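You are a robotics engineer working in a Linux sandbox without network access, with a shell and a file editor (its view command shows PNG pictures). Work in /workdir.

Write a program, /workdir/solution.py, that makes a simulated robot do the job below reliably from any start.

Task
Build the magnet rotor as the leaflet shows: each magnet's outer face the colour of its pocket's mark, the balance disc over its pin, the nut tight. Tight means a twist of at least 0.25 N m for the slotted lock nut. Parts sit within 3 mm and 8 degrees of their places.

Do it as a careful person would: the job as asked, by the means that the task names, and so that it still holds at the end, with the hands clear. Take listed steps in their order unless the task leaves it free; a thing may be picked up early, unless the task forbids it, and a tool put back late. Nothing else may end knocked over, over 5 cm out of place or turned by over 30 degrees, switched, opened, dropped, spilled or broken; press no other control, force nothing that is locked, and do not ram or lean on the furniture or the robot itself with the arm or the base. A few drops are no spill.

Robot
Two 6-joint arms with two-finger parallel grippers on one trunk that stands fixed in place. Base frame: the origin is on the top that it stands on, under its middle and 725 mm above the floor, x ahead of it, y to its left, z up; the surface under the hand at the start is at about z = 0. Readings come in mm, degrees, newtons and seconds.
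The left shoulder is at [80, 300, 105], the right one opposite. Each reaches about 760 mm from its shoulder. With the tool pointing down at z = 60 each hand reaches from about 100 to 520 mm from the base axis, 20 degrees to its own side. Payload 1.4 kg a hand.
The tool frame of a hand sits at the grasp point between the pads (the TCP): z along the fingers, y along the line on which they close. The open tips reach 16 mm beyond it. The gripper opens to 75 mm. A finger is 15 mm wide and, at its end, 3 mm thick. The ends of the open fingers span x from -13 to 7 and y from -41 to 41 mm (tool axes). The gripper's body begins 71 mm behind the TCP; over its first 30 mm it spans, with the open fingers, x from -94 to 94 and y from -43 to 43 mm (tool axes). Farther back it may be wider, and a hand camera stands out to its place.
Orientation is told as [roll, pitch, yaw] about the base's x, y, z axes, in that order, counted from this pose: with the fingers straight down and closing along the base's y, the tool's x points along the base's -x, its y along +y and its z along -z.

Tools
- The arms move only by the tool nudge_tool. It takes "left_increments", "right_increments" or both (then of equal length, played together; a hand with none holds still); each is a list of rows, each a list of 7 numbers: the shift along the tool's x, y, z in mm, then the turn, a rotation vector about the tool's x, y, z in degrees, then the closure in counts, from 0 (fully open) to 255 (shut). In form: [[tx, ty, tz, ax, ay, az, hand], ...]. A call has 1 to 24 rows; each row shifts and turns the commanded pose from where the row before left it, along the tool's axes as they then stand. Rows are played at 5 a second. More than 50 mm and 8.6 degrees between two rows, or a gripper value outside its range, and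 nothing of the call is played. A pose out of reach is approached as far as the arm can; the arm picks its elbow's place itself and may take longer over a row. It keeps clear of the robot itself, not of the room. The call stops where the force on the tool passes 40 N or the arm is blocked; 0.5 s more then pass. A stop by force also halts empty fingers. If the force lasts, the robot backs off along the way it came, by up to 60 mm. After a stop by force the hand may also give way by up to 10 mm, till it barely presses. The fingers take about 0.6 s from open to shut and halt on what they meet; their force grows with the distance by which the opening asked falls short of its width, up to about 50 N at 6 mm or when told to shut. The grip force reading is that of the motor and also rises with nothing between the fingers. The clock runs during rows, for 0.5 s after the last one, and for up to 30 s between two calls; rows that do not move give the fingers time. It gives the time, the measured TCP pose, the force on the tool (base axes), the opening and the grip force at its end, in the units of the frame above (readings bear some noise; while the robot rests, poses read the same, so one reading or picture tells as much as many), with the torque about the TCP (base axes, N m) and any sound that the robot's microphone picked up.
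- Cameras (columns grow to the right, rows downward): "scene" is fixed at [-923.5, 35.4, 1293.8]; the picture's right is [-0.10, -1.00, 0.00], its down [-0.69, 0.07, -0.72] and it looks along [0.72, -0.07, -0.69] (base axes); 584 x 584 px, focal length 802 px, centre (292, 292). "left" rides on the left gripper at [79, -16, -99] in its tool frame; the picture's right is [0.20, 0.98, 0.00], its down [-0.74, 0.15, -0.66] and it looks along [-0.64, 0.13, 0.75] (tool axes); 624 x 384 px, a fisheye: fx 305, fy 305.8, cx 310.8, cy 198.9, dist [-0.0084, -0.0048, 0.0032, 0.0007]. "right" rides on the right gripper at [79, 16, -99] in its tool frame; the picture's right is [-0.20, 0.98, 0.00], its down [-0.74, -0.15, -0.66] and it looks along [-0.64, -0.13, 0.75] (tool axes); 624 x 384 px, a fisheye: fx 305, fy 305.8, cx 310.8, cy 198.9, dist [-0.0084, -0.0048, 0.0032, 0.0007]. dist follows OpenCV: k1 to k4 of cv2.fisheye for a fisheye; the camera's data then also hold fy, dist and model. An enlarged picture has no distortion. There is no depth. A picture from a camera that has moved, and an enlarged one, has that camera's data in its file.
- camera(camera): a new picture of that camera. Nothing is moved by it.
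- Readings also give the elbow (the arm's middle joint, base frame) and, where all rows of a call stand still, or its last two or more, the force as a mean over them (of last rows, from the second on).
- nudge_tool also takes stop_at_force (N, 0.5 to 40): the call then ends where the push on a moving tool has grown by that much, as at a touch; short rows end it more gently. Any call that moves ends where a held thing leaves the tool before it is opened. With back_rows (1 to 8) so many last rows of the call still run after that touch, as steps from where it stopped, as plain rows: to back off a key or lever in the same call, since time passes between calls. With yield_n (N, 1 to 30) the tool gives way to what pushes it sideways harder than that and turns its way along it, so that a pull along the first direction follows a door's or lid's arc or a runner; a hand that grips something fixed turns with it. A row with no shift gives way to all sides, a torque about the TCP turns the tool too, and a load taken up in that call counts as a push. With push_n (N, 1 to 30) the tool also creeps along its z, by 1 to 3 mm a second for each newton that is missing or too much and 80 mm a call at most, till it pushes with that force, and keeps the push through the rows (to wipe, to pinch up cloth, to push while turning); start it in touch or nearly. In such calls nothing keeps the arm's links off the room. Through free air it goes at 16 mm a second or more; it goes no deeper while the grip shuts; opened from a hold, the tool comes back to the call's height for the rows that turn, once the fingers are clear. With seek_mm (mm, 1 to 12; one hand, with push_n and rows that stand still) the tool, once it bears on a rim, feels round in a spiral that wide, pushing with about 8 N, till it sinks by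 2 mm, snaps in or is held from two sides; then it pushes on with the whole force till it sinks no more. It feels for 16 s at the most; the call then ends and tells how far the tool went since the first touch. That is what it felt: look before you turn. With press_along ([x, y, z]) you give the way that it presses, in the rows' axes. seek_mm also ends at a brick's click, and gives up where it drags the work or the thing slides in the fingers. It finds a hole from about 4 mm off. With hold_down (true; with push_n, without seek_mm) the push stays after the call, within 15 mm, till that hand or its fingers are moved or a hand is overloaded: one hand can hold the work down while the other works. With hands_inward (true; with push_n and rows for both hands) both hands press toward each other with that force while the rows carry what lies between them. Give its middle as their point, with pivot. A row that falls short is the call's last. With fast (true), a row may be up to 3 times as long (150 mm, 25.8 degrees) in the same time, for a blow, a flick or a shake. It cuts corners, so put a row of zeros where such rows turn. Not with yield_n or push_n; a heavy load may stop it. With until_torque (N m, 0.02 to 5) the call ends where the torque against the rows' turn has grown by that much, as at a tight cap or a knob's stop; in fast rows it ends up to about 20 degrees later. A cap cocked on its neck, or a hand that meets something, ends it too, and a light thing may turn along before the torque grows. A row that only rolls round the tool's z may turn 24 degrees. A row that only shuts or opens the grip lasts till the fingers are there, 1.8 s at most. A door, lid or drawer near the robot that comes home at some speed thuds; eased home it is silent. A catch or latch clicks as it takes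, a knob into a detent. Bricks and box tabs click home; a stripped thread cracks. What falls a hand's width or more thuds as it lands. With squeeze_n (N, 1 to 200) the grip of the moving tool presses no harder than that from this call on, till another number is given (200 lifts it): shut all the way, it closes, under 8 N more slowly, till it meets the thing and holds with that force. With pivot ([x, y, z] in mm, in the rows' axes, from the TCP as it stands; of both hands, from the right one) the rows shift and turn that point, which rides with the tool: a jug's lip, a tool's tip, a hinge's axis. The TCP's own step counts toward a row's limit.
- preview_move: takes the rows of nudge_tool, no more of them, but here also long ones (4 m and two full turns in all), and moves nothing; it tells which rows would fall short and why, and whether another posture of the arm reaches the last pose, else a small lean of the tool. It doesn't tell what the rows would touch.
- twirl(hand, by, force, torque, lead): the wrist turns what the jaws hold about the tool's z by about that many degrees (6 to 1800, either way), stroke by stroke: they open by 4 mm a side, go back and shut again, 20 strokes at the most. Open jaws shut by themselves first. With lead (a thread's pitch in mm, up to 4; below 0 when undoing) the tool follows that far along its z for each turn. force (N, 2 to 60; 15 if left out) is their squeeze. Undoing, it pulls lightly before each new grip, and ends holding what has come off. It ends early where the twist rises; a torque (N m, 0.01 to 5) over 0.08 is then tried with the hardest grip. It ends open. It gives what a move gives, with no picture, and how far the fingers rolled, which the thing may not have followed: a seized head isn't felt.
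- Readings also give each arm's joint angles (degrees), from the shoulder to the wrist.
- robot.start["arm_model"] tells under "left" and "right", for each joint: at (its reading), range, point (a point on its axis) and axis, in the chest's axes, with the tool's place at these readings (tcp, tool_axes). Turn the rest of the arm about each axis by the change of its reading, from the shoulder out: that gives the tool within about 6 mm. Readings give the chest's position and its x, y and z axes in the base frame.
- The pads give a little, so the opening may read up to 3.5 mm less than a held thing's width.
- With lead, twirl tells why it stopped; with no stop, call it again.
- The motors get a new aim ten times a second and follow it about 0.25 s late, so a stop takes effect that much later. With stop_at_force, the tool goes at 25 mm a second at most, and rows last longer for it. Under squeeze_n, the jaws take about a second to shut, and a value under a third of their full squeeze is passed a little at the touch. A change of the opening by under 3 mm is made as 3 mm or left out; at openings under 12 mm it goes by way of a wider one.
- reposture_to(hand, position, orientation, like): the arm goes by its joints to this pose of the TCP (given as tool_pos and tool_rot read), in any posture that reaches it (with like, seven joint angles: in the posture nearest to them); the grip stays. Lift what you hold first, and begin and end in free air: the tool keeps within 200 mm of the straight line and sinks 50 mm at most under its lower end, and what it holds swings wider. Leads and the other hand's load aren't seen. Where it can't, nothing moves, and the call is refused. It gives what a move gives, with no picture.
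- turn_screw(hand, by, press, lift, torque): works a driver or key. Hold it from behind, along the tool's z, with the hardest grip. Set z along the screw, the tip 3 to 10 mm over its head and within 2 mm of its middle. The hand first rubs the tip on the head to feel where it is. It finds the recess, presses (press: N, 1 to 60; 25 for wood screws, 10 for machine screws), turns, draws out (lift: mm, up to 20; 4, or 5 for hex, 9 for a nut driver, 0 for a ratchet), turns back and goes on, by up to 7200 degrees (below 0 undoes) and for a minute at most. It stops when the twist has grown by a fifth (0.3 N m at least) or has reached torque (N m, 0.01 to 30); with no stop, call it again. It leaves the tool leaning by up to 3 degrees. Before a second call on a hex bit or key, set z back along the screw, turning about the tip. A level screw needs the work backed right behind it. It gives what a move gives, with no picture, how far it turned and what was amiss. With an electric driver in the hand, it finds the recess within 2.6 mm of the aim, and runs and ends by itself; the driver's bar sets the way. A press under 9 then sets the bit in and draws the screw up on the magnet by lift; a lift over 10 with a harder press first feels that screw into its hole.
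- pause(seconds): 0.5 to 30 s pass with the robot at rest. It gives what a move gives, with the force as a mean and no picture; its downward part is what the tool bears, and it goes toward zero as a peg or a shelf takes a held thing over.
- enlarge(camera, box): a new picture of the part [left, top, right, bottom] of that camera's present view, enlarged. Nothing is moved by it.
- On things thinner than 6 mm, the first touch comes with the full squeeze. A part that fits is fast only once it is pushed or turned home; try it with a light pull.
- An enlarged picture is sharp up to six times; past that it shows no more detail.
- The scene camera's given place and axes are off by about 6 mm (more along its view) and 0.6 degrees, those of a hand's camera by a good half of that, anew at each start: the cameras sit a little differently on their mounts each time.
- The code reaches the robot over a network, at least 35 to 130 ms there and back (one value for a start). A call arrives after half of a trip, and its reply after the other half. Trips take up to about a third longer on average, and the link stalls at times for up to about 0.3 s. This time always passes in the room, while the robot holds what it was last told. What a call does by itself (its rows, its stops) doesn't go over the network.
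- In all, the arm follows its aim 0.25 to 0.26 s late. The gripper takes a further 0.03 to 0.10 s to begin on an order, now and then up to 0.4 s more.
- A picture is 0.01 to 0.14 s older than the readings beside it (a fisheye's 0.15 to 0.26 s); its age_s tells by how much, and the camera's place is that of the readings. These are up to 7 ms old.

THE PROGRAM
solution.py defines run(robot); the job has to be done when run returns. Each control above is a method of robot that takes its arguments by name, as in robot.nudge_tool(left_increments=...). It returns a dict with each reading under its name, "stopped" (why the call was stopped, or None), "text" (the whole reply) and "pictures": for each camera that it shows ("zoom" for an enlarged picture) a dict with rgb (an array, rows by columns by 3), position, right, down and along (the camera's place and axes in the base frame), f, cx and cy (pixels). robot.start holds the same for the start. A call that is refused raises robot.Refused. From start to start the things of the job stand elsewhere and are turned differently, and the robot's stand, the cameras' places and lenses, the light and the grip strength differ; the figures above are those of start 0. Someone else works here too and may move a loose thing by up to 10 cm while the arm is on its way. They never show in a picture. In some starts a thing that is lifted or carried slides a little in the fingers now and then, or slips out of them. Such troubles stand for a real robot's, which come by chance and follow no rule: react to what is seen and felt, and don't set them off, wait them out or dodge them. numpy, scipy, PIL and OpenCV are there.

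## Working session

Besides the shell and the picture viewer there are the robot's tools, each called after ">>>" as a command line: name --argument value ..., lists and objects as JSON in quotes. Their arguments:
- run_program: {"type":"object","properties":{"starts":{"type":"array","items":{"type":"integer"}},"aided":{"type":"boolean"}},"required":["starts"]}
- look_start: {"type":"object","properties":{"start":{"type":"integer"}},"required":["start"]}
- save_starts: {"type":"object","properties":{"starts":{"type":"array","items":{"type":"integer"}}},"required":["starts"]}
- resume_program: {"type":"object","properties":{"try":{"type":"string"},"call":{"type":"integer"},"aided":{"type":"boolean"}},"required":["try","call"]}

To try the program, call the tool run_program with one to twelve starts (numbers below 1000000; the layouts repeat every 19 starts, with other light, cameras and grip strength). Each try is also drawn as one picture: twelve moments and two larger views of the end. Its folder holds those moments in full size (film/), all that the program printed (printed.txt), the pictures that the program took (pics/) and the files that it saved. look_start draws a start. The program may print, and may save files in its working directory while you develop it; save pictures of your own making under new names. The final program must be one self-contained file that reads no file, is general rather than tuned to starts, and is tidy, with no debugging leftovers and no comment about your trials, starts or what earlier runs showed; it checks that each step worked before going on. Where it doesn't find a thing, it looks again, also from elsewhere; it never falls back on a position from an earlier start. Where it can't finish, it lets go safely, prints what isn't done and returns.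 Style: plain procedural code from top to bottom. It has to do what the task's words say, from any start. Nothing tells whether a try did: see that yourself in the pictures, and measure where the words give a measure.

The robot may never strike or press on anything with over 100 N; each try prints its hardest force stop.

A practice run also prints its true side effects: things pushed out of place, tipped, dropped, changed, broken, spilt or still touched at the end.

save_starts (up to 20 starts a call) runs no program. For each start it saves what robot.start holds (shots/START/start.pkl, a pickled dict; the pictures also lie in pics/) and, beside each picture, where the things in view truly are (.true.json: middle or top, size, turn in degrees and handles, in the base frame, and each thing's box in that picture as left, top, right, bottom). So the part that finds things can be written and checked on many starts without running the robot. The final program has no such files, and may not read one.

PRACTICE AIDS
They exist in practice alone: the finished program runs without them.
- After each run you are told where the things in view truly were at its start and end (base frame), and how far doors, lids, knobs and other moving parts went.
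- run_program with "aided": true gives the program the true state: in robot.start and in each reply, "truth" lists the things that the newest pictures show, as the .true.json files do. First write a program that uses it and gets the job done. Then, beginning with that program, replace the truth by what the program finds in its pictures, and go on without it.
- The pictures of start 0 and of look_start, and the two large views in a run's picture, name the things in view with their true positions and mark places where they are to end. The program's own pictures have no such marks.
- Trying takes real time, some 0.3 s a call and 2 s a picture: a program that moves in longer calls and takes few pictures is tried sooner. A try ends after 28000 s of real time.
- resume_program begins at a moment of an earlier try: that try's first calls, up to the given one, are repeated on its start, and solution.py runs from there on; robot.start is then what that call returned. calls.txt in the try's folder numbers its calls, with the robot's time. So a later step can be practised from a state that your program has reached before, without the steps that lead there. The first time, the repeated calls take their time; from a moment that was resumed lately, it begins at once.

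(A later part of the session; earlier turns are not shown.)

```bash
cd /workdir && cat parts/p3_models.py parts/p4_vision.py | head -c 29500
```

```text
# ---------------------------------------------------------------- the parts' shapes
# An edge model has a row for each sample: its point, the edge's direction, the way to its
# inner side, the normal of the face that shows it, and how the colour changes inwards.

RED, BLUE, DARK, BRIGHT, ANY = np.array([[0, 1, 0, 0], [0, 0, 1, 0], [-1, 0, 0, 0], [1, 0, 0, 0], [0, 0, 0, 0]], float)
UP = np.array([0.0, 0.0, 1.0])


def line(a, b, inward, facing, colour, spacing=2.5):
    a, b = np.array(a, float), np.array(b, float)
    count = int(norm(b - a) / spacing + 0.5)
    points = a + np.outer((np.arange(count) + 0.5) / max(count, 1), b - a)
    return np.hstack([points, np.tile(np.r_[(b - a) / norm(b - a), inward, facing, colour], (count, 1))])


def panel(corners, colour):
    """The edges of a flat face whose corners run anticlockwise."""
    corners = np.array(corners, float)
    facing = np.cross(corners[1] - corners[0], corners[2] - corners[1])
    facing /= norm(facing)
    return np.vstack([line(a, b, np.cross(facing, b - a) / norm(b - a), facing, colour)
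                      for a, b in zip(corners, np.roll(corners, -1, 0))])


def circle(radius, z, count, colour=ANY, foot=False):
    """A level circle: the rim of a top face, or the foot of a round wall."""
    out, up = ring(1, 0, count), np.tile(UP, (count, 1))
    sides = [up, out] if foot else [-out, up]
    return np.hstack([ring(radius, z, count), np.cross(up, out), *sides, np.tile(colour, (count, 1))])


def outline(eye, corners, colour=ANY, spacing=2.5):
    """The silhouette of a convex body as seen from the eye."""
    middle = corners.mean(0)
    axes = np.linalg.svd([middle - eye])[2]
    seen = (corners - eye) @ axes.T
    rim = corners[ConvexHull(seen[:, 1:] / seen[:, :1]).vertices]
    lines = []
    for a, b in zip(rim, np.roll(rim, -1, 0)):
        inward = np.cross(eye - a, b - a)
        inward *= np.sign(inward @ (middle - a)) / norm(inward)
        lines.append(line(a, b, inward, (eye - a) / norm(eye - a), colour, spacing))
    return np.vstack(lines)


def placed(edges, T):
    directions = edges[:, 3:12].reshape(-1, 3, 3) @ T[:3, :3].T
    return np.hstack([carry(T, edges[:, :3]), directions.reshape(-1, 9), edges[:, 12:]])


def box(size, bevel=0.0, foot=(0, 0, 0)):
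    signs = np.array(list(itertools.product((-1, 1), repeat=3)))
    corners = np.vstack([signs * (np.array(size) / 2 - bevel * (1 - axis)) for axis in np.eye(3)])
    return np.unique(corners, axis=0) + foot + size[2] / 2 * UP


def drum(radius, bottom, top, count=24):
    return np.vstack([ring(radius, bottom, count), ring(radius, top, count)])


def in_sight(points, eye, bodies, margin):
    """Which points none of these convex bodies, grown by the margin, hides from the eye."""
    clear = np.ones(points.shape[:-1], bool)
    for body in bodies:
        planes = ConvexHull(body).equations
        start = planes[:, :3] @ eye + planes[:, 3] - margin
        rate = (points - eye) @ planes[:, :3].T + 1e-9
        enter = np.where(rate < 0, -start / rate, 0).max(-1)
        clear &= enter >= np.where(rate > 0, -start / rate, 1).min(-1).clip(max=1)
    return clear


def unhidden(edges, eye, bodies, margin):
    return edges[in_sight(edges[:, :3], eye, bodies, margin)]


def finger_edges(width):
    lines = []
    for side in (-1, 1):
        for a, b, inward in (((6, 0, 15.7), (-3.5, 0, 15.7), (0, 0, -1)),
                             ((-6.62, 0, 13), (-19.68, 0, -2), (1, 0, 0)),
                             ((6.7, 1.4, 16), (6.7, 3, 16), (0, 0, -1)),
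                             ((7, 3.08, 13), (7, 6.81, -8), (0, -side, 0))):
            a, b = ((x, side * (width / 2 + out), z) for x, out, z in (a, b))
            lines.append(line(a, b, inward, (0.6, 0, -0.8), DARK, 0.7 if a[2] == 16 else 2.0))
    return np.vstack(lines)


def finger_bodies(width):
    levels = [[(7, 3, 16), (-5, 3, 16), (7, 7, -10), (-27, 6, -10)],
              [(7, 7, -10), (-27, 6, -10), (7, 34, -62), (-72, 30, -62)]]
    return [np.array([(x, side * (width / 2 + t), z) for x, out, z in level for t in (0, out)])
            for level in levels for side in (-1, 1)]


def core_edges(eye):
    parts = [circle(55, -0.6, 60), circle(8.1, SHAFT_TOP, 20)]
    for index in range(8):
        colour = BLUE if index % 2 else RED
        top = panel([(49.56, -8.18, 0), (54.11, -8.18, 0), (54.11, 8.18, 0), (49.56, 8.18, 0)], colour)
        side = panel([(55.3, -7.35, -17.1), (55.3, 7.35, -17.1), (55.3, 7.35, -1.3), (55.3, -7.35, -1.3)], colour)
        parts.append(placed(np.vstack([top, side]), flat((0, 0, 0), 45 * index)))
    return unhidden(np.vstack(parts), eye, [drum(11, 0, SHAFT_TOP - 2, 10)], 0)


def magnet_edges(eye):
    """The silhouette, and the seam where the red half meets the blue one."""
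    edges = outline(eye, box(MAGNET, 0.6), spacing=1.5)
    edges[:, 12:] = np.where(edges[:, :1] > 0, RED, BLUE)
    seams = [line((0, 13 * s, 1), (0, 13 * s, 44), (1, 0, 0), (0, s, 0), (RED - BLUE) / 2, 1.5) for s in (-1, 1)]
    seams += [line((0, -12, z), (0, 12, z), (1, 0, 0), s * UP, (RED - BLUE) / 2, 1.5) for s, z in ((-1, 0), (1, 45))]
    return np.vstack([edges] + seams)


def holder_edges(eye, slots=()):
    """The white block and the magnets that stand in these slots."""
    corners = np.array([(54.7, -59.7, 0), (54.7, 59.7, 0), (-54.7, 59.7, 0), (-54.7, -59.7, 0)])
    parts = [panel(corners + HOLDER_TOP * UP, BRIGHT)[::2]]
    parts += [line(a, b, UP, (a + b) / norm(a + b), ANY, 8) for a, b in zip(corners, np.roll(corners, -1, 0))]
    magnets = [box(MAGNET - 16 * UP, 0.6, slot + 16 * UP) for slot in slots]
    edges = np.vstack(parts + [outline(eye, magnet, ANY, 3) for magnet in magnets])
    return unhidden(edges[(edges[:, 2] < 20) | (edges[:, 2] > 21.5)], eye, magnets, -0.3)


def disc_edges(eye):
    edges = np.vstack([circle(50, PLATE_TOP - 0.2, 80), circle(50, 0.2, 80, foot=True), circle(20.7, HUB_TOP, 36),
                       circle(21, PLATE_TOP, 36, foot=True), circle(12.5, HUB_TOP, 30)])
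    return unhidden(edges, eye, [drum(21, PLATE_TOP, HUB_TOP, 16)], -0.5)


def nut_edges(eye):
    return np.vstack([outline(eye, drum(19, 0.2, NUT_HEIGHT - 0.2, 48), ANY, 2),
                      circle(18.8, NUT_HEIGHT, 40), circle(12.7, NUT_HEIGHT, 40)])


def pocket(index, height=0.0):
    """A magnet over a pocket, in the core's frame, with the colour of the mark outwards; even pockets are red."""
    return flat((0, 0, 0), 45 * index) @ flat((POCKET_RADIUS, 0, height), 180 * (index % 2))


def kind_of(name, edges, hull, blocks, level, period, tilt_error):
    """Blocks are x, y, half sizes, corner radius and top; the period is that of its outline's turn."""
    middle = (hull.max(0) + hull.min(0)) / 2
    return Record(name=name, edges=edges, hull=hull, blocks=blocks, level=level, period=period,
                  tilt_error=tilt_error, middle=middle, radius=norm(hull - middle, axis=1).max())


SLOTS = np.array([[x, y, SLOT_FLOOR] for x in (-24, 24) for y in (-32, 32)])
CORE = kind_of("rotor core", core_edges, np.vstack([drum(55, -18, 0), ring(10, SHAFT_TOP, 6)]),
               [(0, 0, 0, 0, 55, 0), (0, 0, 0, 0, 12, 35), (0, 0, 0, 0, 10, SHAFT_TOP), (0, 0, 0, 0, 92, -82)],
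               CORE_TOP, 90, 0.2)
HOLDER = kind_of("magnet holder", holder_edges, box((110, 120, HOLDER_TOP)), [(0, 0, 55, 60, 0, HOLDER_TOP)], 0.0, 180, 0.4)
BAR = kind_of("magnet", magnet_edges, box(MAGNET), [(0, 0, 4, 13, 0, 45)], 0.0, 360, 2.0)
DISC = kind_of("balance disc", disc_edges, np.vstack([drum(50, 0, PLATE_TOP, 16), ring(21, HUB_TOP, 12)]),
               [(0, 0, 0, 0, 50, PLATE_TOP), (0, 0, 0, 0, 21, HUB_TOP)], 0.0, 0, 0.5)
NUT = kind_of("lock nut", nut_edges, drum(19, 0, NUT_HEIGHT, 12), [(0, 0, 0, 0, 19, NUT_HEIGHT)], 0.0, 0, 2.0)
LEAFLET = kind_of("leaflet", None, np.array([(x, y, z) for x in (-210, 210) for y, z in ((-96, 0), (57, 265), (96, 0))]),
                  [(0, 9.5 * step + 10, 215, 116 - 9.5 * step, 10, 33 * step + 38) for step in range(8)], 0.0, 360, 0.5)


# ---------------------------------------------------------------- seeing

def view_of(picture, pose, bodies=(), warmth=0.0):
    """A picture as brightness, redness, blueness and greenness, with its camera and what is in the way."""
    rgb = np.float32(picture["rgb"] * np.exp([-warmth / 2, 0, warmth / 2]))
    red, green, blue = np.moveaxis(cv2.GaussianBlur(rgb, (0, 0), 1.0), -1, 0)
    features = np.dstack([red + green + blue + 30, 4 * (red - green), 4 * (blue - red), 4 * (2 * green - red - blue)])
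    return Record(rgb=rgb, features=features, pose=pose, bodies=list(bodies),
                  f=np.array([picture["f"], picture.get("fy", picture["f"])]),
                  centre=np.array([picture["cx"], picture["cy"]]) - 0.5, dist=picture.get("dist"))


def pixels(lens, local):
    """Where points in the camera's axes lie in its picture."""
    if lens.dist is None:
        return lens.centre + lens.f * local[..., :2] / np.maximum(local[..., 2:], 1)
    off_axis = norm(local[..., :2], axis=-1, keepdims=True) + 1e-9
    angle = np.arctan2(off_axis, local[..., 2:])
    return lens.centre + lens.f * local[..., :2] / off_axis * angle * np.polyval([*lens.dist[::-1], 1], angle**2)


def project(view, points):
    return pixels(view, (points - view.pose[:3, 3]) @ view.pose[:3, :3])


def inside(view, uv):
    return ((uv > 3) & (uv < np.array(view.features.shape[1::-1]) - 4)).all(-1)


def sample(image, uv):
    grid = np.float32(uv).reshape(-1, uv.shape[-2], 2)
    values = cv2.remap(image, grid[..., 0], grid[..., 1], cv2.INTER_LINEAR, borderMode=cv2.BORDER_REPLICATE)
    return values.reshape(uv.shape[:-1] + image.shape[2:])


def scale_at(view, point):
    """Pixels to a millimetre."""
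    return view.f[0] / max((point - view.pose[:3, 3]) @ view.pose[:3, 2], 30)


def hand_view(arm, picture):
    T = tool(arm)
    bodies = [carry(T, body) for body in finger_bodies(arm.width)]
    if arm.load is not None:
        bodies.append(carry(T @ arm.hold, arm.load.kind.hull))
    return view_of(picture, T @ arm.mount, bodies, arm.warmth)


def close_up(cell, arm, points, margin=0.0):
    """An enlarged picture of these points and what lies round them; None if they are out of sight."""
    points = np.vstack([points + margin * step for step in ring(1, 0, 8)])
    uv = pixels(arm.lens, carry(inv(tool(arm) @ arm.mount), points))
    if inside(arm.lens, uv).mean() < 0.3:
        return None
    size = np.array(arm.lens.features.shape[1::-1])
    low, high = (uv.min(0) - 4).clip(0, size - 24), (uv.max(0) + 4).clip(24, size)
    reply = cell.robot.enlarge(camera=arm.name, box=[int(value) for value in (*low, *high)])
    return hand_view(arm, reply["pictures"]["zoom"])


def behind(view, bodies):
    """The same view with these bodies in the way."""
    return Record(**{**vars(view), "bodies": list(bodies)})


def core_bodies(cell):
    bodies = [drum(55.5, -62, -1, 16), drum(11, 0, SHAFT_TOP, 8)]
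    return [carry(cell.core.pose, body) for body in bodies] if cell.core in cell.things else []


def visible_edges(view, model, T):
    eye = view.pose[:3, 3]
    edges = unhidden(placed(model(carry(inv(T), eye)), T), eye, view.bodies, 0.8)
    sight = eye - edges[:, :3]
    facing = (sight * edges[:, 9:12]).sum(1) > 0.2 * norm(sight, axis=1)
    return placed(edges[facing & inside(view, project(view, edges[:, :3]))], inv(T))


def edge_normals(view, edges):
    """Each edge's place in the picture, and the way across it to its inner side."""
    uv = project(view, edges[:, :3])
    along, inward = (project(view, edges[:, :3] + 0.1 * edges[:, k:k + 3]) - uv for k in (3, 6))
    across = along[:, ::-1] * [-1, 1] / (norm(along, axis=1, keepdims=True) + 1e-9)
    return uv, across * np.sign((inward * across).sum(1, keepdims=True))


def contrast(change, colours, brightness):
    return np.where(colours.any(-1), (change * colours).sum(-1), norm(change, axis=-1)) / (4 * brightness)


def best_match(view, model, poses, shifts, spacing):
    """Of all these poses, each moved by each shift, the one whose edges show the most contrast."""
    reach = max(1.0, 0.6 * spacing * scale_at(view, poses[0][:3, 3]))
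    features = cv2.GaussianBlur(view.features, (0, 0), 0.6 * reach)
    best, most = poses[0], -np.inf
    for T in poses:
        edges = placed(visible_edges(view, model, T), T)
        edges = edges[::1 + len(edges) // 120]
        if len(edges) < 15:
            continue
        across = reach * edge_normals(view, edges)[1]
        uv = project(view, edges[:, :3] + shifts[:, None])
        inner, outer = sample(features, uv + across), sample(features, uv - across)
        steps = contrast(inner - outer, edges[:, 12:], (inner + outer)[..., 0] / 2)
        score = (steps.clip(-0.1, 0.1) * inside(view, uv)).mean(1)
        if score.max() > most:
            best, most = shifted(T, shifts[score.argmax()]), score.max()
    return best


def grid(spacing, *spans):
    axes = [spacing * np.arange(-int(span / spacing), int(span / spacing) + 1) for span in spans]
    return np.stack(np.meshgrid(*axes, indexing="ij"), -1).reshape(-1, len(spans))


def find_edges(view, edges, reach):
    """For each edge the nearest strong step within so many pixels: its place, normal and whether there is one."""
    uv, across = edge_normals(view, edges)
    reach = max(3, int(reach))
    offsets = np.arange(-reach - 1, reach + 2)
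    profile = sample(view.features, uv[:, None] + across[:, None] * offsets[:, None])
    steps = contrast(profile[:, 2:] - profile[:, :-2], edges[:, None, 12:], profile[..., 0].mean(1, keepdims=True))
    rows = np.arange(len(edges))
    peak = (np.minimum(steps, 0.064 + 0.2 * steps) * (1 - 0.5 * (offsets[1:-1] / reach)**2)).argmax(1)
    for _ in range(2):
        peak = peak.clip(1, 2 * reach - 1)
        peak += np.argmax([steps[rows, peak + k] for k in (-1, 0, 1)], axis=0) - 1
    found = (peak > 0) & (peak < 2 * reach)
    peak = peak.clip(1, 2 * reach - 1)
    before, top, after = (steps[rows, peak + k] for k in (-1, 0, 1))
    offset = peak - reach + np.clip(0.5 * (before - after) / np.minimum(before - 2 * top + after, -1e-9), -1, 1)
    return uv + across * offset[:, None], across, found & (top > 0.02)


def fit_edges(view, model, guess, spread, reaches=(3, 2, 1.2, 0.8)):
    """The pose that lays a model on the picture's edges, and the share of its edges that are borne out.

    The spread tells how far each of the six parts of a step may well lead from the guess.
    """
    T, scale, prior = guess, scale_at(view, guess[:3, 3]), np.array(spread, float)**-2
    nudges = [step_pose(0.01 * unit) for unit in np.eye(6)]
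    for reach in reaches:
        edges = visible_edges(view, model, T)
        if len(edges) < 20:
            return guess, 0.0
        seen, across, found = find_edges(view, placed(edges, T), reach * scale)

        def misses(pose):
            return ((seen - project(view, carry(pose, edges[:, :3]))) * across).sum(1) / scale

        for width in (0.5 * reach, 0.5 * reach, 0.3 * reach, 0.3 * reach):
            miss = misses(T)
            slope = np.column_stack([(miss - misses(T @ nudge)) / 0.01 for nudge in nudges])
            weighted = slope.T * found / (1 + (miss / width)**2)**2 / (2 * width)**2
            T = T @ step_pose(np.linalg.solve(weighted @ slope + np.diag(prior),
                                              weighted @ miss - prior * step_between(guess, T)))
    return T, np.mean(found & (abs(misses(T)) < max(0.5, 1 / scale)))


def colours_at(view, points):
    """1 where the picture is red, -1 where it is blue, else 0."""
    values = sample(view.features, project(view, points))
    red, blue = (values[..., channel] / (4 * values[..., 0]) for channel in (1, 2))
    return 1.0 * ((red > 0.09) & (red > -0.7 * blue)) - 1.0 * (blue > 0.09)


def painted(view, T, lowest=1.0):
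    """How well a magnet at T bears out the colours: 1 fully, -1 if they are swapped; None if it is hidden."""
    spots = [line((2 * x, -9, 45), (2 * x, 9, 45), UP, UP, ANY) for x in (-1, 1)]
    for x, y in itertools.product((-1, 1), repeat=2):
        spots.append(line((2 * x, 13 * y, lowest), (2 * x, 13 * y, 44.5), UP, (0, y, 0), ANY, 6))
        spots.append(line((4 * x, 6 * y, lowest), (4 * x, 6 * y, 44.5), UP, (x, 0, 0), ANY, 4))
    spots = visible_edges(view, lambda eye: np.vstack(spots), T)
    if len(spots) < 6:
        return None
    return np.mean(colours_at(view, carry(T, spots[:, :3])) * np.sign(spots[:, 0]))


def pin_detail(view, T):
    """How much fine detail shows where a pin on T's x axis would stand out from the plain top; None if hidden."""
    points = np.vstack([ring(radius, z, 8) for radius in (1.2, 2.5) for z in np.arange(1, PIN_TOP + 1, 1.5)])
    points, eye = points + [PIN_RADIUS, 0, 0], carry(inv(T), view.pose[:3, 3])
    backdrop = points + (points - eye) * points[:, 2:] / (eye[2] - points[:, 2:])
    uv = project(view, carry(T, points))
    clear = (norm(backdrop, axis=1) < 36) & in_sight(backdrop, eye, [drum(13.5, 0, SHAFT_TOP + 1, 12)], 0)
    clear &= inside(view, uv) & in_sight(carry(T, points), view.pose[:3, 3], view.bodies, 2)
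    if clear.sum() < 20:
        return None
    fine, coarse = (cv2.GaussianBlur(np.log(view.features[..., 0]), (0, 0), blur * scale_at(view, T[:3, 3]))
                    for blur in (0.2, 1.2))
    return sample(abs(fine - coarse), uv[clear]).mean()


def hole_turn(view, T):
    """By how much the small hole of a disc at T lies turned from its x axis; None if it doesn't show."""
    angles = np.arange(0, 360, 0.5)
    spots = np.vstack([ring(1.8, PLATE_TOP, 12), ring(4.4, PLATE_TOP, 12)]) + [PIN_RADIUS, 0, 0]
    points = carry(T, spots @ turn(2, -angles))
    uv = project(view, points)
    bodies = view.bodies + [carry(T, drum(21, PLATE_TOP, HUB_TOP))]
    seen = inside(view, uv) & in_sight(points, view.pose[:3, 3], bodies, 0.3)
    values = sample(view.features, uv)
    steps = contrast(values[:, :12] - values[:, 12:], ANY, values[:, 12:, 0])
    score = np.percentile(steps * seen[:, :12] * seen[:, 12:], 30, axis=1)
    near = abs(wrap(angles - angles[score.argmax()])) < 8
    say('hole', score.max(), score[~near].max(), angles[score.argmax()])
    if score.max() < max(0.04, 2 * score[~near].max()):
        return None
    weights = (score - score.max() / 2).clip(0) * near
    return heading(weights @ ring(1, 0, len(angles)))


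# ---------------------------------------------------------------- measuring

def calibrate_camera(cell, arm):
    """Find where the camera truly sits from the outline of the open fingers, and its cast from their grey."""
    T = tool(arm)
    edges = finger_edges(arm.width)
    view = close_up(cell, arm, carry(T, edges[:, :3]), 8)
    view.bodies = []
    shifts = grid(1.0, 10, 10, 7) * [1, 1, 2] @ view.pose[:3, :3].T
    guess = best_match(view, lambda eye: edges, [T], shifts, 1.5)
    seen, quality = fit_edges(view, lambda eye: edges, guess, (9, 9, 9, 0.01, 0.01, 0.01), (2, 1.2, 0.8))
    if quality > 0.7:
        arm.mount = inv(seen) @ T @ arm.mount
        spots = [(x, side * arm.width / 2, z) for x in (-4, 0, 4) for z in (-4, 0, 4, 8) for side in (-1, 1)]
        red, _, blue = sample(view.rgb, project(view, carry(seen, spots))).mean(0)
        arm.warmth += np.log(red / blue)
    return quality > 0.7


def levelled(T, height):
    return flat([*T[:2, 3], height], heading(T[:3, 0]))


def calibrate_arms(cell):
    """Fit the joints' errors to all that has been seen: things stand level, and the core stays put."""
    side, q, seen, level, tilt_error, core = (np.array([getattr(sighting, name) for sighting in cell.sightings])
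                                              for name in ("side", "q", "seen", "level", "tilt_error", "core"))
    error = 0.3 + norm(seen[:, :3, 3], axis=1) / 250

    def placings(errors):
        poses = [true_pose(arm, q, own) for arm, own in zip(cell.arms, errors.reshape(2, 9))]
        return np.where(side[:, None, None], poses[1], poses[0]) @ seen

    def misses(errors):
        T = placings(errors)
        parts = [errors / np.tile([2.0] * 6 + [0.7] * 3, 2), (T[:, 2, 3] - level) / error,
                 np.degrees(T[:, 0, 2]) / tilt_error, np.degrees(T[:, 1, 2]) / tilt_error]
        if core.any():
            middle = np.average(T[core], axis=0, weights=error[core]**-2)
            parts += [((T[core, :2, 3] - middle[:2, 3]) / error[core, None]).ravel(),
                      np.degrees(T[core, :3, 0] @ middle[:3, 1]) / 0.5]
        return np.concatenate(parts)

    errors = least_squares(misses, np.concatenate([arm.errors for arm in cell.arms]), loss="soft_l1", f_scale=2).x
    cell.arms[0].errors, cell.arms[1].errors = errors.reshape(2, 9)
    for sighting, T in zip(cell.sightings, placings(errors)):
        if sighting.thing.sighting is sighting:
            sighting.thing.pose = levelled(T, sighting.level)
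    for thing in cell.things:
        if thing.holder is not None:
            thing.pose = thing.holder.pose @ thing.slot


def new_thing(kind, pose=None, holder=None):
    """A thing that rides on a holder or on the core has its slot there; a handled one may lie anyhow."""
    return Record(kind=kind, pose=pose, holder=holder, slot=None, handled=kind is BAR, sighting=None, view=None)


def note(cell, arm, thing, T):
    """Take in that a thing's view shows it standing at T. Returns that pose by the improved calibration."""
    if thing.handled:
        thing.pose = T
        return T
    kind, seen = thing.kind, inv(tool(arm)) @ T
    thing.sighting = Record(thing=thing, side=cell.arms.index(arm), q=joints(arm, arm.reading), seen=seen,
                            level=kind.level, tilt_error=kind.tilt_error, core=kind is CORE)
    cell.sightings.append(thing.sighting)
    calibrate_arms(cell)
    change = tool(arm) @ seen @ inv(T)
    thing.view.pose, thing.view.bodies = change @ thing.view.pose, [carry(change, body) for body in thing.view.bodies]
    return change @ T


def all_of(cell, kind):
    return [thing for thing in cell.things if thing.kind is kind]


def riders(cell, holder):
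    return [thing for thing in cell.things if thing.holder is holder]


def model_of(cell, thing):
    if thing.kind is not HOLDER:
        return thing.kind.edges
    return lambda eye: holder_edges(eye, [magnet.slot[:3, 3] for magnet in riders(cell, thing)])


def locate(view, thing, model, guesses, span):
    """Fit a thing within a span of one of these poses. Returns its pose and the quality of the fit.

    An arm that is not yet calibrated misjudges the distance, so nearer and farther are tried as well.
    """
    spacing, tilt = max(2.0, span / 12), 8 if thing.handled else 4
    shifts = np.pad(grid(spacing, span, span), ((0, 0), (0, 1)))
    spread = (20, 20, 15, tilt, tilt, 10 if thing.kind.period else 0.01)
    ray, fits = guesses[0][:3, 3] - view.pose[:3, 3], []
    for farther in (0,) if thing.handled else (0, -0.04, 0.04, -0.08, 0.08, -0.12, 0.12):
        guess = best_match(view, model, [shifted(T, farther * ray) for T in guesses], shifts, spacing)
        fits.append(fit_edges(view, model, guess, spread, (2 * spacing, 3, 2, 1.2, 0.8)))
        if not 0.2 < fits[-1][1] < 0.8:
            break
    return max(fits, key=lambda fit: fit[1])


def measure(cell, arm, thing, span=14.0):
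    """The pose of a thing as seen from where the arm is; None if it isn't there."""
    kind = thing.kind
    points = carry(thing.pose, kind.hull)
    if arm.load is not None:
        points = np.vstack([points, carry(tool(arm) @ arm.hold, arm.load.kind.hull)])
    view = close_up(cell, arm, points, span)
    if view is None:
        return None
    if arm.load is not None:
        measure_load(cell, arm, view)
    hiding = [carry(rider.pose, rider.kind.hull) for rider in riders(cell, thing)] if kind is CORE else core_bodies(cell)
    thing.view = behind(view, view.bodies + hiding)
    guesses = [spun(thing.pose, kind.middle, yaw) for yaw in ((-6, -3, 0, 3, 6) if kind.period else [0])]
    T, quality = locate(thing.view, thing, model_of(cell, thing), guesses, span)
    return note(cell, arm, thing, T) if quality > 0.55 else None


def measure_on_shaft(cell, thing, core):
    """Find the disc or the nut on the shaft in the core's latest view. Tells whether it is there."""
    view, model = cell.core.view, thing.kind.edges
    view = behind(view, view.bodies[:4] + core_bodies(cell))
    yaw = heading((inv(core) @ thing.pose)[:3, 0])
    heights = np.arange(0 if thing.kind is DISC else HUB_TOP, 42, 1.0)
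    guess = best_match(view, model, [core @ flat((0, 0, 0), yaw)], np.outer(heights, core[:3, 2]), 1.5)
    T, quality = fit_edges(view, model, guess, (0.7, 0.7, 4, 2, 2, 0.01))
    slot = inv(core) @ T
    say('on shaft', thing.kind.name, quality, step_between(np.eye(4), slot), _true(thing.kind.name))
    if quality < 0.5 or norm(slot[:2, 3]) > 3:
        return False
    angle = hole_turn(view, T) if thing.kind is DISC else None
    thing.holder, thing.slot = cell.core, flat(slot[2, 3] * UP, yaw + (angle or 0))
    thing.pose = cell.core.pose @ thing.slot
    return True


def viewpoints(cell, arm, thing, nearest=115):
    """Joint readings for looking at a thing, each as unlike those before it as can be."""
    middle = carry(thing.pose, thing.kind.middle)
    for distance in nearest + np.array([0, 55, 125, 205]):
        poses = np.array([frame(middle, leaning(yaw, lean)) @ frame((0, 0, -distance))
                          for yaw in range(0, 360, 20) for lean in (0, 12, 24, 36, 48)])
        q = joints_for(arm, poses[comfort(cell, arm, poses, OPEN) > 15])
        q = q[clearance(cell, arm, q + arm.errors[:6], OPEN) > 25] if len(q) else q
        if len(q) > 3:
            break
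    q = q[(abs(q[:, 4]) < 35) & (abs(q[:, 5]) < 95)]
    chosen = [q[norm(q[:, 4:] * [3, 1], axis=1).argmin()]] if len(q) else []
    while 0 < len(chosen) < min(6, len(q)):
        chosen.append(q[np.min([norm((q - old) * [1, 1, 1, 2, 2, 1], axis=1) for old in chosen], axis=0).argmax()])
    return chosen


def measure_load(cell, arm, view):
    """Refresh how the load sits in the fingers, and note that it has been seen there.

    The soft pads let it tilt a little, and it may have slid along the tool's x and z or turned about its y.
    """
    T, hold = tool(arm), arm.gripped

    def model(eye):
        return placed(arm.load.kind.edges(carry(inv(hold), eye)), hold)

    bare = behind(view, view.bodies[:4] + core_bodies(cell))
    seen, quality = fit_edges(bare, model, T, (0.7, 0.4, 0.5, 1.2, 0.8, 0.6))
    step = step_between(T, seen)
    if quality < 0.65 or norm(step[:3]) > 1.5 or abs(step[4]) > 1.5:
        pad = frame((0, 0, 10))
        poses = [T @ pad @ frame(R=turn(1, pitch)) @ inv(pad) for pitch in range(-24, 25, 3)]
        shifts = (grid(1.0, 10, 0, 10) + [0, 0, 4]) @ T[:3, :3].T
        slid, better = fit_edges(bare, model, best_match(bare, model, poses, shifts, 1.5), (3, 0.4, 3, 1.2, 5, 0.6))
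        say('slid?', quality, step, better, step_between(T, slid))
        if better > max(0.6, quality):
            seen, quality = slid, better
            arm.gripped = inv(T) @ seen @ hold
    if quality > 0.55:
        arm.hold, arm.load_seen = inv(T) @ seen @ hold, True
        view.bodies[4] = carry(T @ arm.hold, arm.load.kind.hull)
```

```bash
cd /workdir && cat parts/p3_models.py parts/p4_vision.py | tail -c +29501; cat parts/p5_search.py
```

```text
# ---------------------------------------------------------------- searching

CELL = 4.0
BENCH = np.pad(grid(CELL, 420, 640) + [360, 0], ((0, 0), (0, 1))).reshape(211, 321, 3)
LYING = [turn(1, 90), turn(1, -90), turn(0, 90), turn(0, -90)]


def bench_charts(view, height):
    """Two maps of a level plane, 1 for yes, -1 for no and 0 where unseen: unlike the bench; red or blue."""
    points = BENCH + height * UP
    uv = project(view, points)
    seen = inside(view, uv) & in_sight(points, view.pose[:3, 3], view.bodies, 2)
    red, green, blue = np.moveaxis(np.log(sample(cv2.blur(view.rgb, (2, 2)), uv) + 5), -1, 0)
    tint = np.dstack([(red - blue) / 2, green - (red + blue) / 2, green])
    greenish = seen & (tint[..., 1] > 0.09)
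    if greenish.sum() < 500:
        return 0.0 * seen, 0.0 * seen
    warmer, greener, lighter = np.moveaxis(tint - np.median(tint[greenish], axis=0), -1, 0)
    unlike = np.maximum(np.hypot(warmer, greener) / 0.04 - 2.5, (-lighter - 0.65) / 0.15).clip(-1, 1)
    gaudy = np.float32(seen & (abs(warmer) > 0.17) & (greener < -0.2))
    gaudy = cv2.dilate(gaudy, cv2.getStructuringElement(cv2.MORPH_ELLIPSE, (7, 7)))
    return seen * unlike, 2 * cv2.GaussianBlur(gaudy, (0, 0), 1) - 1


def likeness(chart, within, around):
    """For each place on a map, how far it says yes at the points within and no at the points around."""
    kernel = np.zeros((151, 151), np.float32)
    for points, sign in ((within, 1), (around, -1)):
        np.add.at(kernel, tuple(np.round(points[:, :2] / CELL).astype(int).T + 75), sign / len(points) / 2)
    return cv2.filter2D(np.float32(chart), -1, kernel, borderType=cv2.BORDER_CONSTANT)


def rings(*radii):
    return np.vstack([ring(radius, 0, 80) for radius in radii])


def likely_spots(cell, view, thing):
    """The places on the bench that look most like this thing."""
    kind = thing.kind
    if thing.handled:
        view = behind(view, view.bodies + core_bodies(cell) + [
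            carry(other.pose, box((18, 36, 52)) if other.kind is BAR else 1.06 * other.kind.hull)
            for other in cell.things if other.kind in (BAR, LEAFLET)])
    if kind is CORE:
        unlike, gaudy = bench_charts(view, CORE_TOP - 4)
        score = likeness(unlike, rings(25, 48), rings(70, 85)) + likeness(gaudy, rings(53), rings(20, 85)) - 1.1
    elif kind is HOLDER:
        unlike, gaudy = bench_charts(view, 25)
        score = likeness(unlike, rings(25, 50), rings(85, 95)) + likeness(gaudy, rings(40), rings(85)) - 1.1
    elif kind is BAR:
        score = likeness(bench_charts(view, 14)[1], rings(6, 14), rings(50)) - 0.55
    elif kind is DISC:
        score = likeness(bench_charts(view, 4)[0], rings(28, 42), rings(60, 66)) - 0.72 + 0.25 * thing.handled
    else:
        score = likeness(bench_charts(view, 7)[0], rings(14), rings(32, 38)) - 0.75 + 0.25 * thing.handled
    spots = []
    while score.max() > 0 and len(spots) < 3:
        spots.append(BENCH[np.unravel_index(score.argmax(), score.shape)])
        say('spot', kind.name, spots[-1], score.max())
        score[norm(BENCH - spots[-1], axis=-1) < 60] = 0
    return spots


def resting(kind, spot, R):
    """The pose of a thing that rests in this attitude with its middle over a spot."""
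    T = frame(spot, R) @ frame(-kind.middle)
    return raised(T, spot[2] - carry(T, kind.hull)[:, 2].min())


def attitudes(thing):
    """The ways in which a thing may stand or lie."""
    kind = thing.kind
    ways = [turn(2, yaw) for yaw in np.arange(0, kind.period or 1, 10 if kind is BAR else 6)]
    if kind is BAR:
        ways += [turn(2, yaw) @ R for yaw in range(0, 180, 10) for R in LYING]
    elif thing.handled:
        ways += [turn(2, yaw) @ turn(1, tilt) for yaw in range(0, 360, 30) for tilt in (12, 24)]
    return ways


def slot_colours(view, T):
    return [painted(view, T @ flat(slot), 22) for slot in SLOTS]


def fit_holder(view, holder, T):
    """A holder's outline is nearly square, so its magnets decide how it stands. Returns its pose and the fit's quality."""
    turned = locate(view, holder, holder_edges, [T @ flat((0, 0, 0), 90)], 8)[0]
    T = max(T, turned, key=lambda T: norm([colour or 0 for colour in slot_colours(view, T)]))
    slots = [slot for slot, colour in zip(SLOTS, slot_colours(view, T)) if abs(colour or 0) > 0.3]
    if not slots:
        return T, 0.0
    return locate(view, holder, lambda eye: holder_edges(eye, slots), [spun(T, (0, 0, 0), yaw) for yaw in (-4, 0, 4)], 12)


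def read_slots(cell, holder, T):
    """Note which slots of a holder, just seen at T, bear a magnet, and which way round."""
    say('slots', slot_colours(holder.view, T))
    for slot, colour in zip(SLOTS, slot_colours(holder.view, T)):
        known = [magnet for magnet in riders(cell, holder) if apart(magnet.slot, slot) < 1]
        if colour is not None and abs(colour) > 0.6:
            magnet = known[0] if known else new_thing(BAR, holder=holder)
            magnet.slot = flat(slot, 180 * (colour < 0))
            magnet.pose = holder.pose @ magnet.slot
            cell.things += [] if known else [magnet]
        elif colour is not None and abs(colour) < 0.15 and known:
            cell.things.remove(known[0])


def read_pockets(cell, T):
    """Note which pockets of the core, just seen at T, have a magnet flush in them, the right way round.

    Returns how well each pocket bears that out; None for one that is hidden.
    """
    view = behind(cell.core.view, cell.core.view.bodies + core_bodies(cell)[1:])
    colours = [painted(view, T @ pocket(index, -MAGNET[2]), MAGNET[2]) for index in range(8)]
    say('pockets', [c if c is None else round(float(c), 2) for c in colours])
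    cell.filled |= {index for index, colour in enumerate(colours) if colour is not None and colour > 0.6}
    return colours


def count_magnets(cell):
    """Keep a magnet on the missing list just as long as fewer than eight are accounted for."""
    lost = [thing for thing in cell.missing if thing.kind is BAR]
    complete = len(cell.filled) + len(all_of(cell, BAR)) >= 8
    if complete:
        cell.missing = [thing for thing in cell.missing if thing not in lost]
    elif not cell.missing:
        cell.missing.append(new_thing(BAR, min(all_of(cell, HOLDER), key=lambda holder: len(riders(cell, holder))).pose))


def plausible(cell, thing, view, T):
    """Whether a thing may truly lie as it was fitted, and isn't one that is known already."""
    if not thing.handled:
        twin = any(apart(T, other.pose) < 105 for other in all_of(cell, thing.kind))
        return abs(T[2, 3] - thing.kind.level) < 70 and T[2, 2] > 0.98 and not twin
    lowest = carry(T, thing.kind.hull)[:, 2].min()
    if not -12 < lowest < (CORE_TOP + 25 if apart(T, cell.core.pose) < 75 else 32):
        return False
    if thing.kind is not BAR:
        return True
    in_slot = T[2, 2] > 0.9 and any(apart(T, holder.pose) < 62 for holder in all_of(cell, HOLDER))
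    twin = any(norm(carry(T, BAR.middle) - carry(other.pose, BAR.middle)) < 12 for other in all_of(cell, BAR))
    return (painted(view, T) or 0) > 0.6 and not in_slot and not twin


def identify(cell, arm, thing, spot, span=0.0):
    """Look closely whether a missing thing is at this spot, and take it in if so."""
    kind = thing.kind
    guesses = [resting(kind, spot, R) if thing.handled else frame(spot + kind.level * UP, R) for R in attitudes(thing)]
    span += 12 + kind.radius / 4
    view = close_up(cell, arm, carry(guesses[0], kind.hull), span + 15 * thing.handled + 4)
    if view is None:
        return False
    view = behind(view, view.bodies + core_bodies(cell))
    T, quality = locate(view, thing, kind.edges, guesses, span)
    if kind is HOLDER:
        T, quality = fit_holder(view, thing, T)
    say('identify', kind.name, quality, T[:3, 3], T[2, :3], _true(kind.name, T[:3, 3]))
    if quality < (0.62 if thing.handled else 0.7) or not plausible(cell, thing, view, T):
        return False
    cell.missing.remove(thing)
    cell.things.append(thing)
    thing.view = view
    read_details(cell, thing, note(cell, arm, thing, T))
    return True


def read_details(cell, thing, T):
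    """Read a holder's slots, the core's pockets or the disc's hole. Returns the pose, the disc's with x to the hole."""
    if thing.kind is HOLDER:
        read_slots(cell, thing, T)
    if thing.kind is CORE:
        read_pockets(cell, T)
    spin = flat((0, 0, 0), (hole_turn(thing.view, T) or 0) if thing.kind is DISC else 0)
    thing.pose = thing.pose @ spin
    if thing.sighting is not None:
        thing.sighting.seen = thing.sighting.seen @ spin
    return T @ spin


def look_in_fixtures(cell, arm, thing):
    """See whether a missing thing has come to sit in a slot, in a pocket or on the shaft. Tells whether it has."""
    for base in [cell.core] + (all_of(cell, HOLDER) if thing.kind is BAR else []):
        T = measure(cell, arm, base, 20) if in_view(arm, base) else None
        if T is not None and thing.kind is BAR:
            read_details(cell, base, T)
            count_magnets(cell)
        elif T is not None and measure_on_shaft(cell, thing, T):
            cell.missing.remove(thing)
            cell.things.append(thing)
        if thing not in cell.missing:
            return True
    return False


def scan(cell, arm):
    """Take a wide picture and follow up whatever in it may be one of the missing things."""
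    picture = cell.robot.camera(camera=arm.name)["pictures"][arm.name]
    for thing in list(cell.missing):
        if thing not in cell.missing or thing.handled and look_in_fixtures(cell, arm, thing):
            continue
        for spot in likely_spots(cell, hand_view(arm, picture), thing):
            taken = any(apart(spot, other.pose) < other.kind.radius * 0.8
                        for other in cell.things if other.kind is not LEAFLET)
            if (thing.handled or not taken) and identify(cell, arm, thing, spot):
                break
    return picture


def lookouts(cell, arm, swings):
    """Joint readings high above the bench with the camera looking down."""
    inward = -np.sign(arm.foot[1])
    q = np.array([[inward * swing, *PARKED[1:4], 30 * side, -108 * side] for side in (1, -1) for swing in swings[::side]])
    return q[clearance(cell, arm, q, OPEN) > 30]


def place_leaflet(cell, chart):
    """Find the leaflet, which the arms must keep clear of, by its lower edge and its two ends."""
    def patch(ys, near, far):
        return np.array([(side * x, y, 0) for y in ys for x in range(near, far, 4) for side in (-1, 1)])

    within = np.vstack([patch((-84, -70), 0, 200), patch(range(-88, -60, 2), 170, 200)])
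    around = np.vstack([patch((-108, -122), 0, 200), patch(range(-104, -76, 2), 225, 255)])
    scores = np.array([likeness(chart.clip(-1, 1), within @ turn(2, yaw).T, around @ turn(2, yaw).T)
                       for yaw in range(0, 360, 3)])
    step, *place = np.unravel_index(scores.argmax(), scores.shape)
    cell.things.append(new_thing(LEAFLET, flat(BENCH[tuple(place)], 3 * step)))
    say('leaflet', BENCH[tuple(place)], 3 * step, scores.max())


def survey(cell):
    """Look over the whole bench with both hands, and note where it is bare."""
    shots = []
    for arm in cell.arms:
        for q in lookouts(cell, arm, (0, 35, 70)):
            travel(cell, arm, q, OPEN)
            known = cell.core in cell.things
            shots.append((arm, arm.reading, scan(cell, arm)))
            if known and in_view(arm, cell.core):
                measure(cell, arm, cell.core, 45)
    chart = np.zeros(BENCH.shape[:2], np.float32)
    for arm, reading, picture in shots:
        unlike = bench_charts(hand_view(Record(**{**vars(arm), "reading": reading}), picture), 0)[0]
        chart += (unlike + unlike.clip(max=0)) / 2
    place_leaflet(cell, chart)
    cell.room = CELL * cv2.distanceTransform(np.uint8(cv2.blur(chart, (5, 5)) < -0.1), cv2.DIST_L2, 5)


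def in_view(arm, thing):
    T, points = tool(arm), carry(thing.pose, thing.kind.hull)
    camera = T @ arm.mount
    framed = inside(arm.lens, pixels(arm.lens, carry(inv(camera), points)))
    return np.mean(framed & in_sight(points, camera[:3, 3], [carry(T, body) for body in finger_bodies(arm.width)], 2)) > 0.9


def search_near(cell, thing):
    """Look for a thing round the place where it was last known to be."""
    below = thing.pose[:3, 3] * [1, 1, 0]
    by_core = thing.handled and apart(below, cell.core.pose) < 110
    target = cell.core if by_core else new_thing(thing.kind, flat(below))
    for arm in sorted(cell.arms, key=lambda arm: apart(arm.foot, below)):
        for q in viewpoints(cell, arm, target, 200)[:3]:
            travel(cell, arm, q, OPEN)
            scan(cell, arm)
            for spot in [below] * thing.handled + [cell.core.pose[:3, 3]] * int(by_core):
                if thing in cell.missing:
                    identify(cell, arm, thing, spot, 40)
            if thing not in cell.missing:
                return


def search(cell):
    """Look for the missing things: first where they were, then everywhere."""
    count_magnets(cell)
    while cell.missing:
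        thing = cell.missing[0]
        if thing.pose is not None:
            search_near(cell, thing)
        for swings, arm in itertools.product(((-25, 17, 52), (0, 35, 70)), cell.arms):
            for q in lookouts(cell, arm, swings):
                if thing in cell.missing:
                    travel(cell, arm, q, OPEN)
                    scan(cell, arm)
        if thing in cell.missing:
            raise Trouble(f"the {thing.kind.name} is not to be found")
        count_magnets(cell)
```

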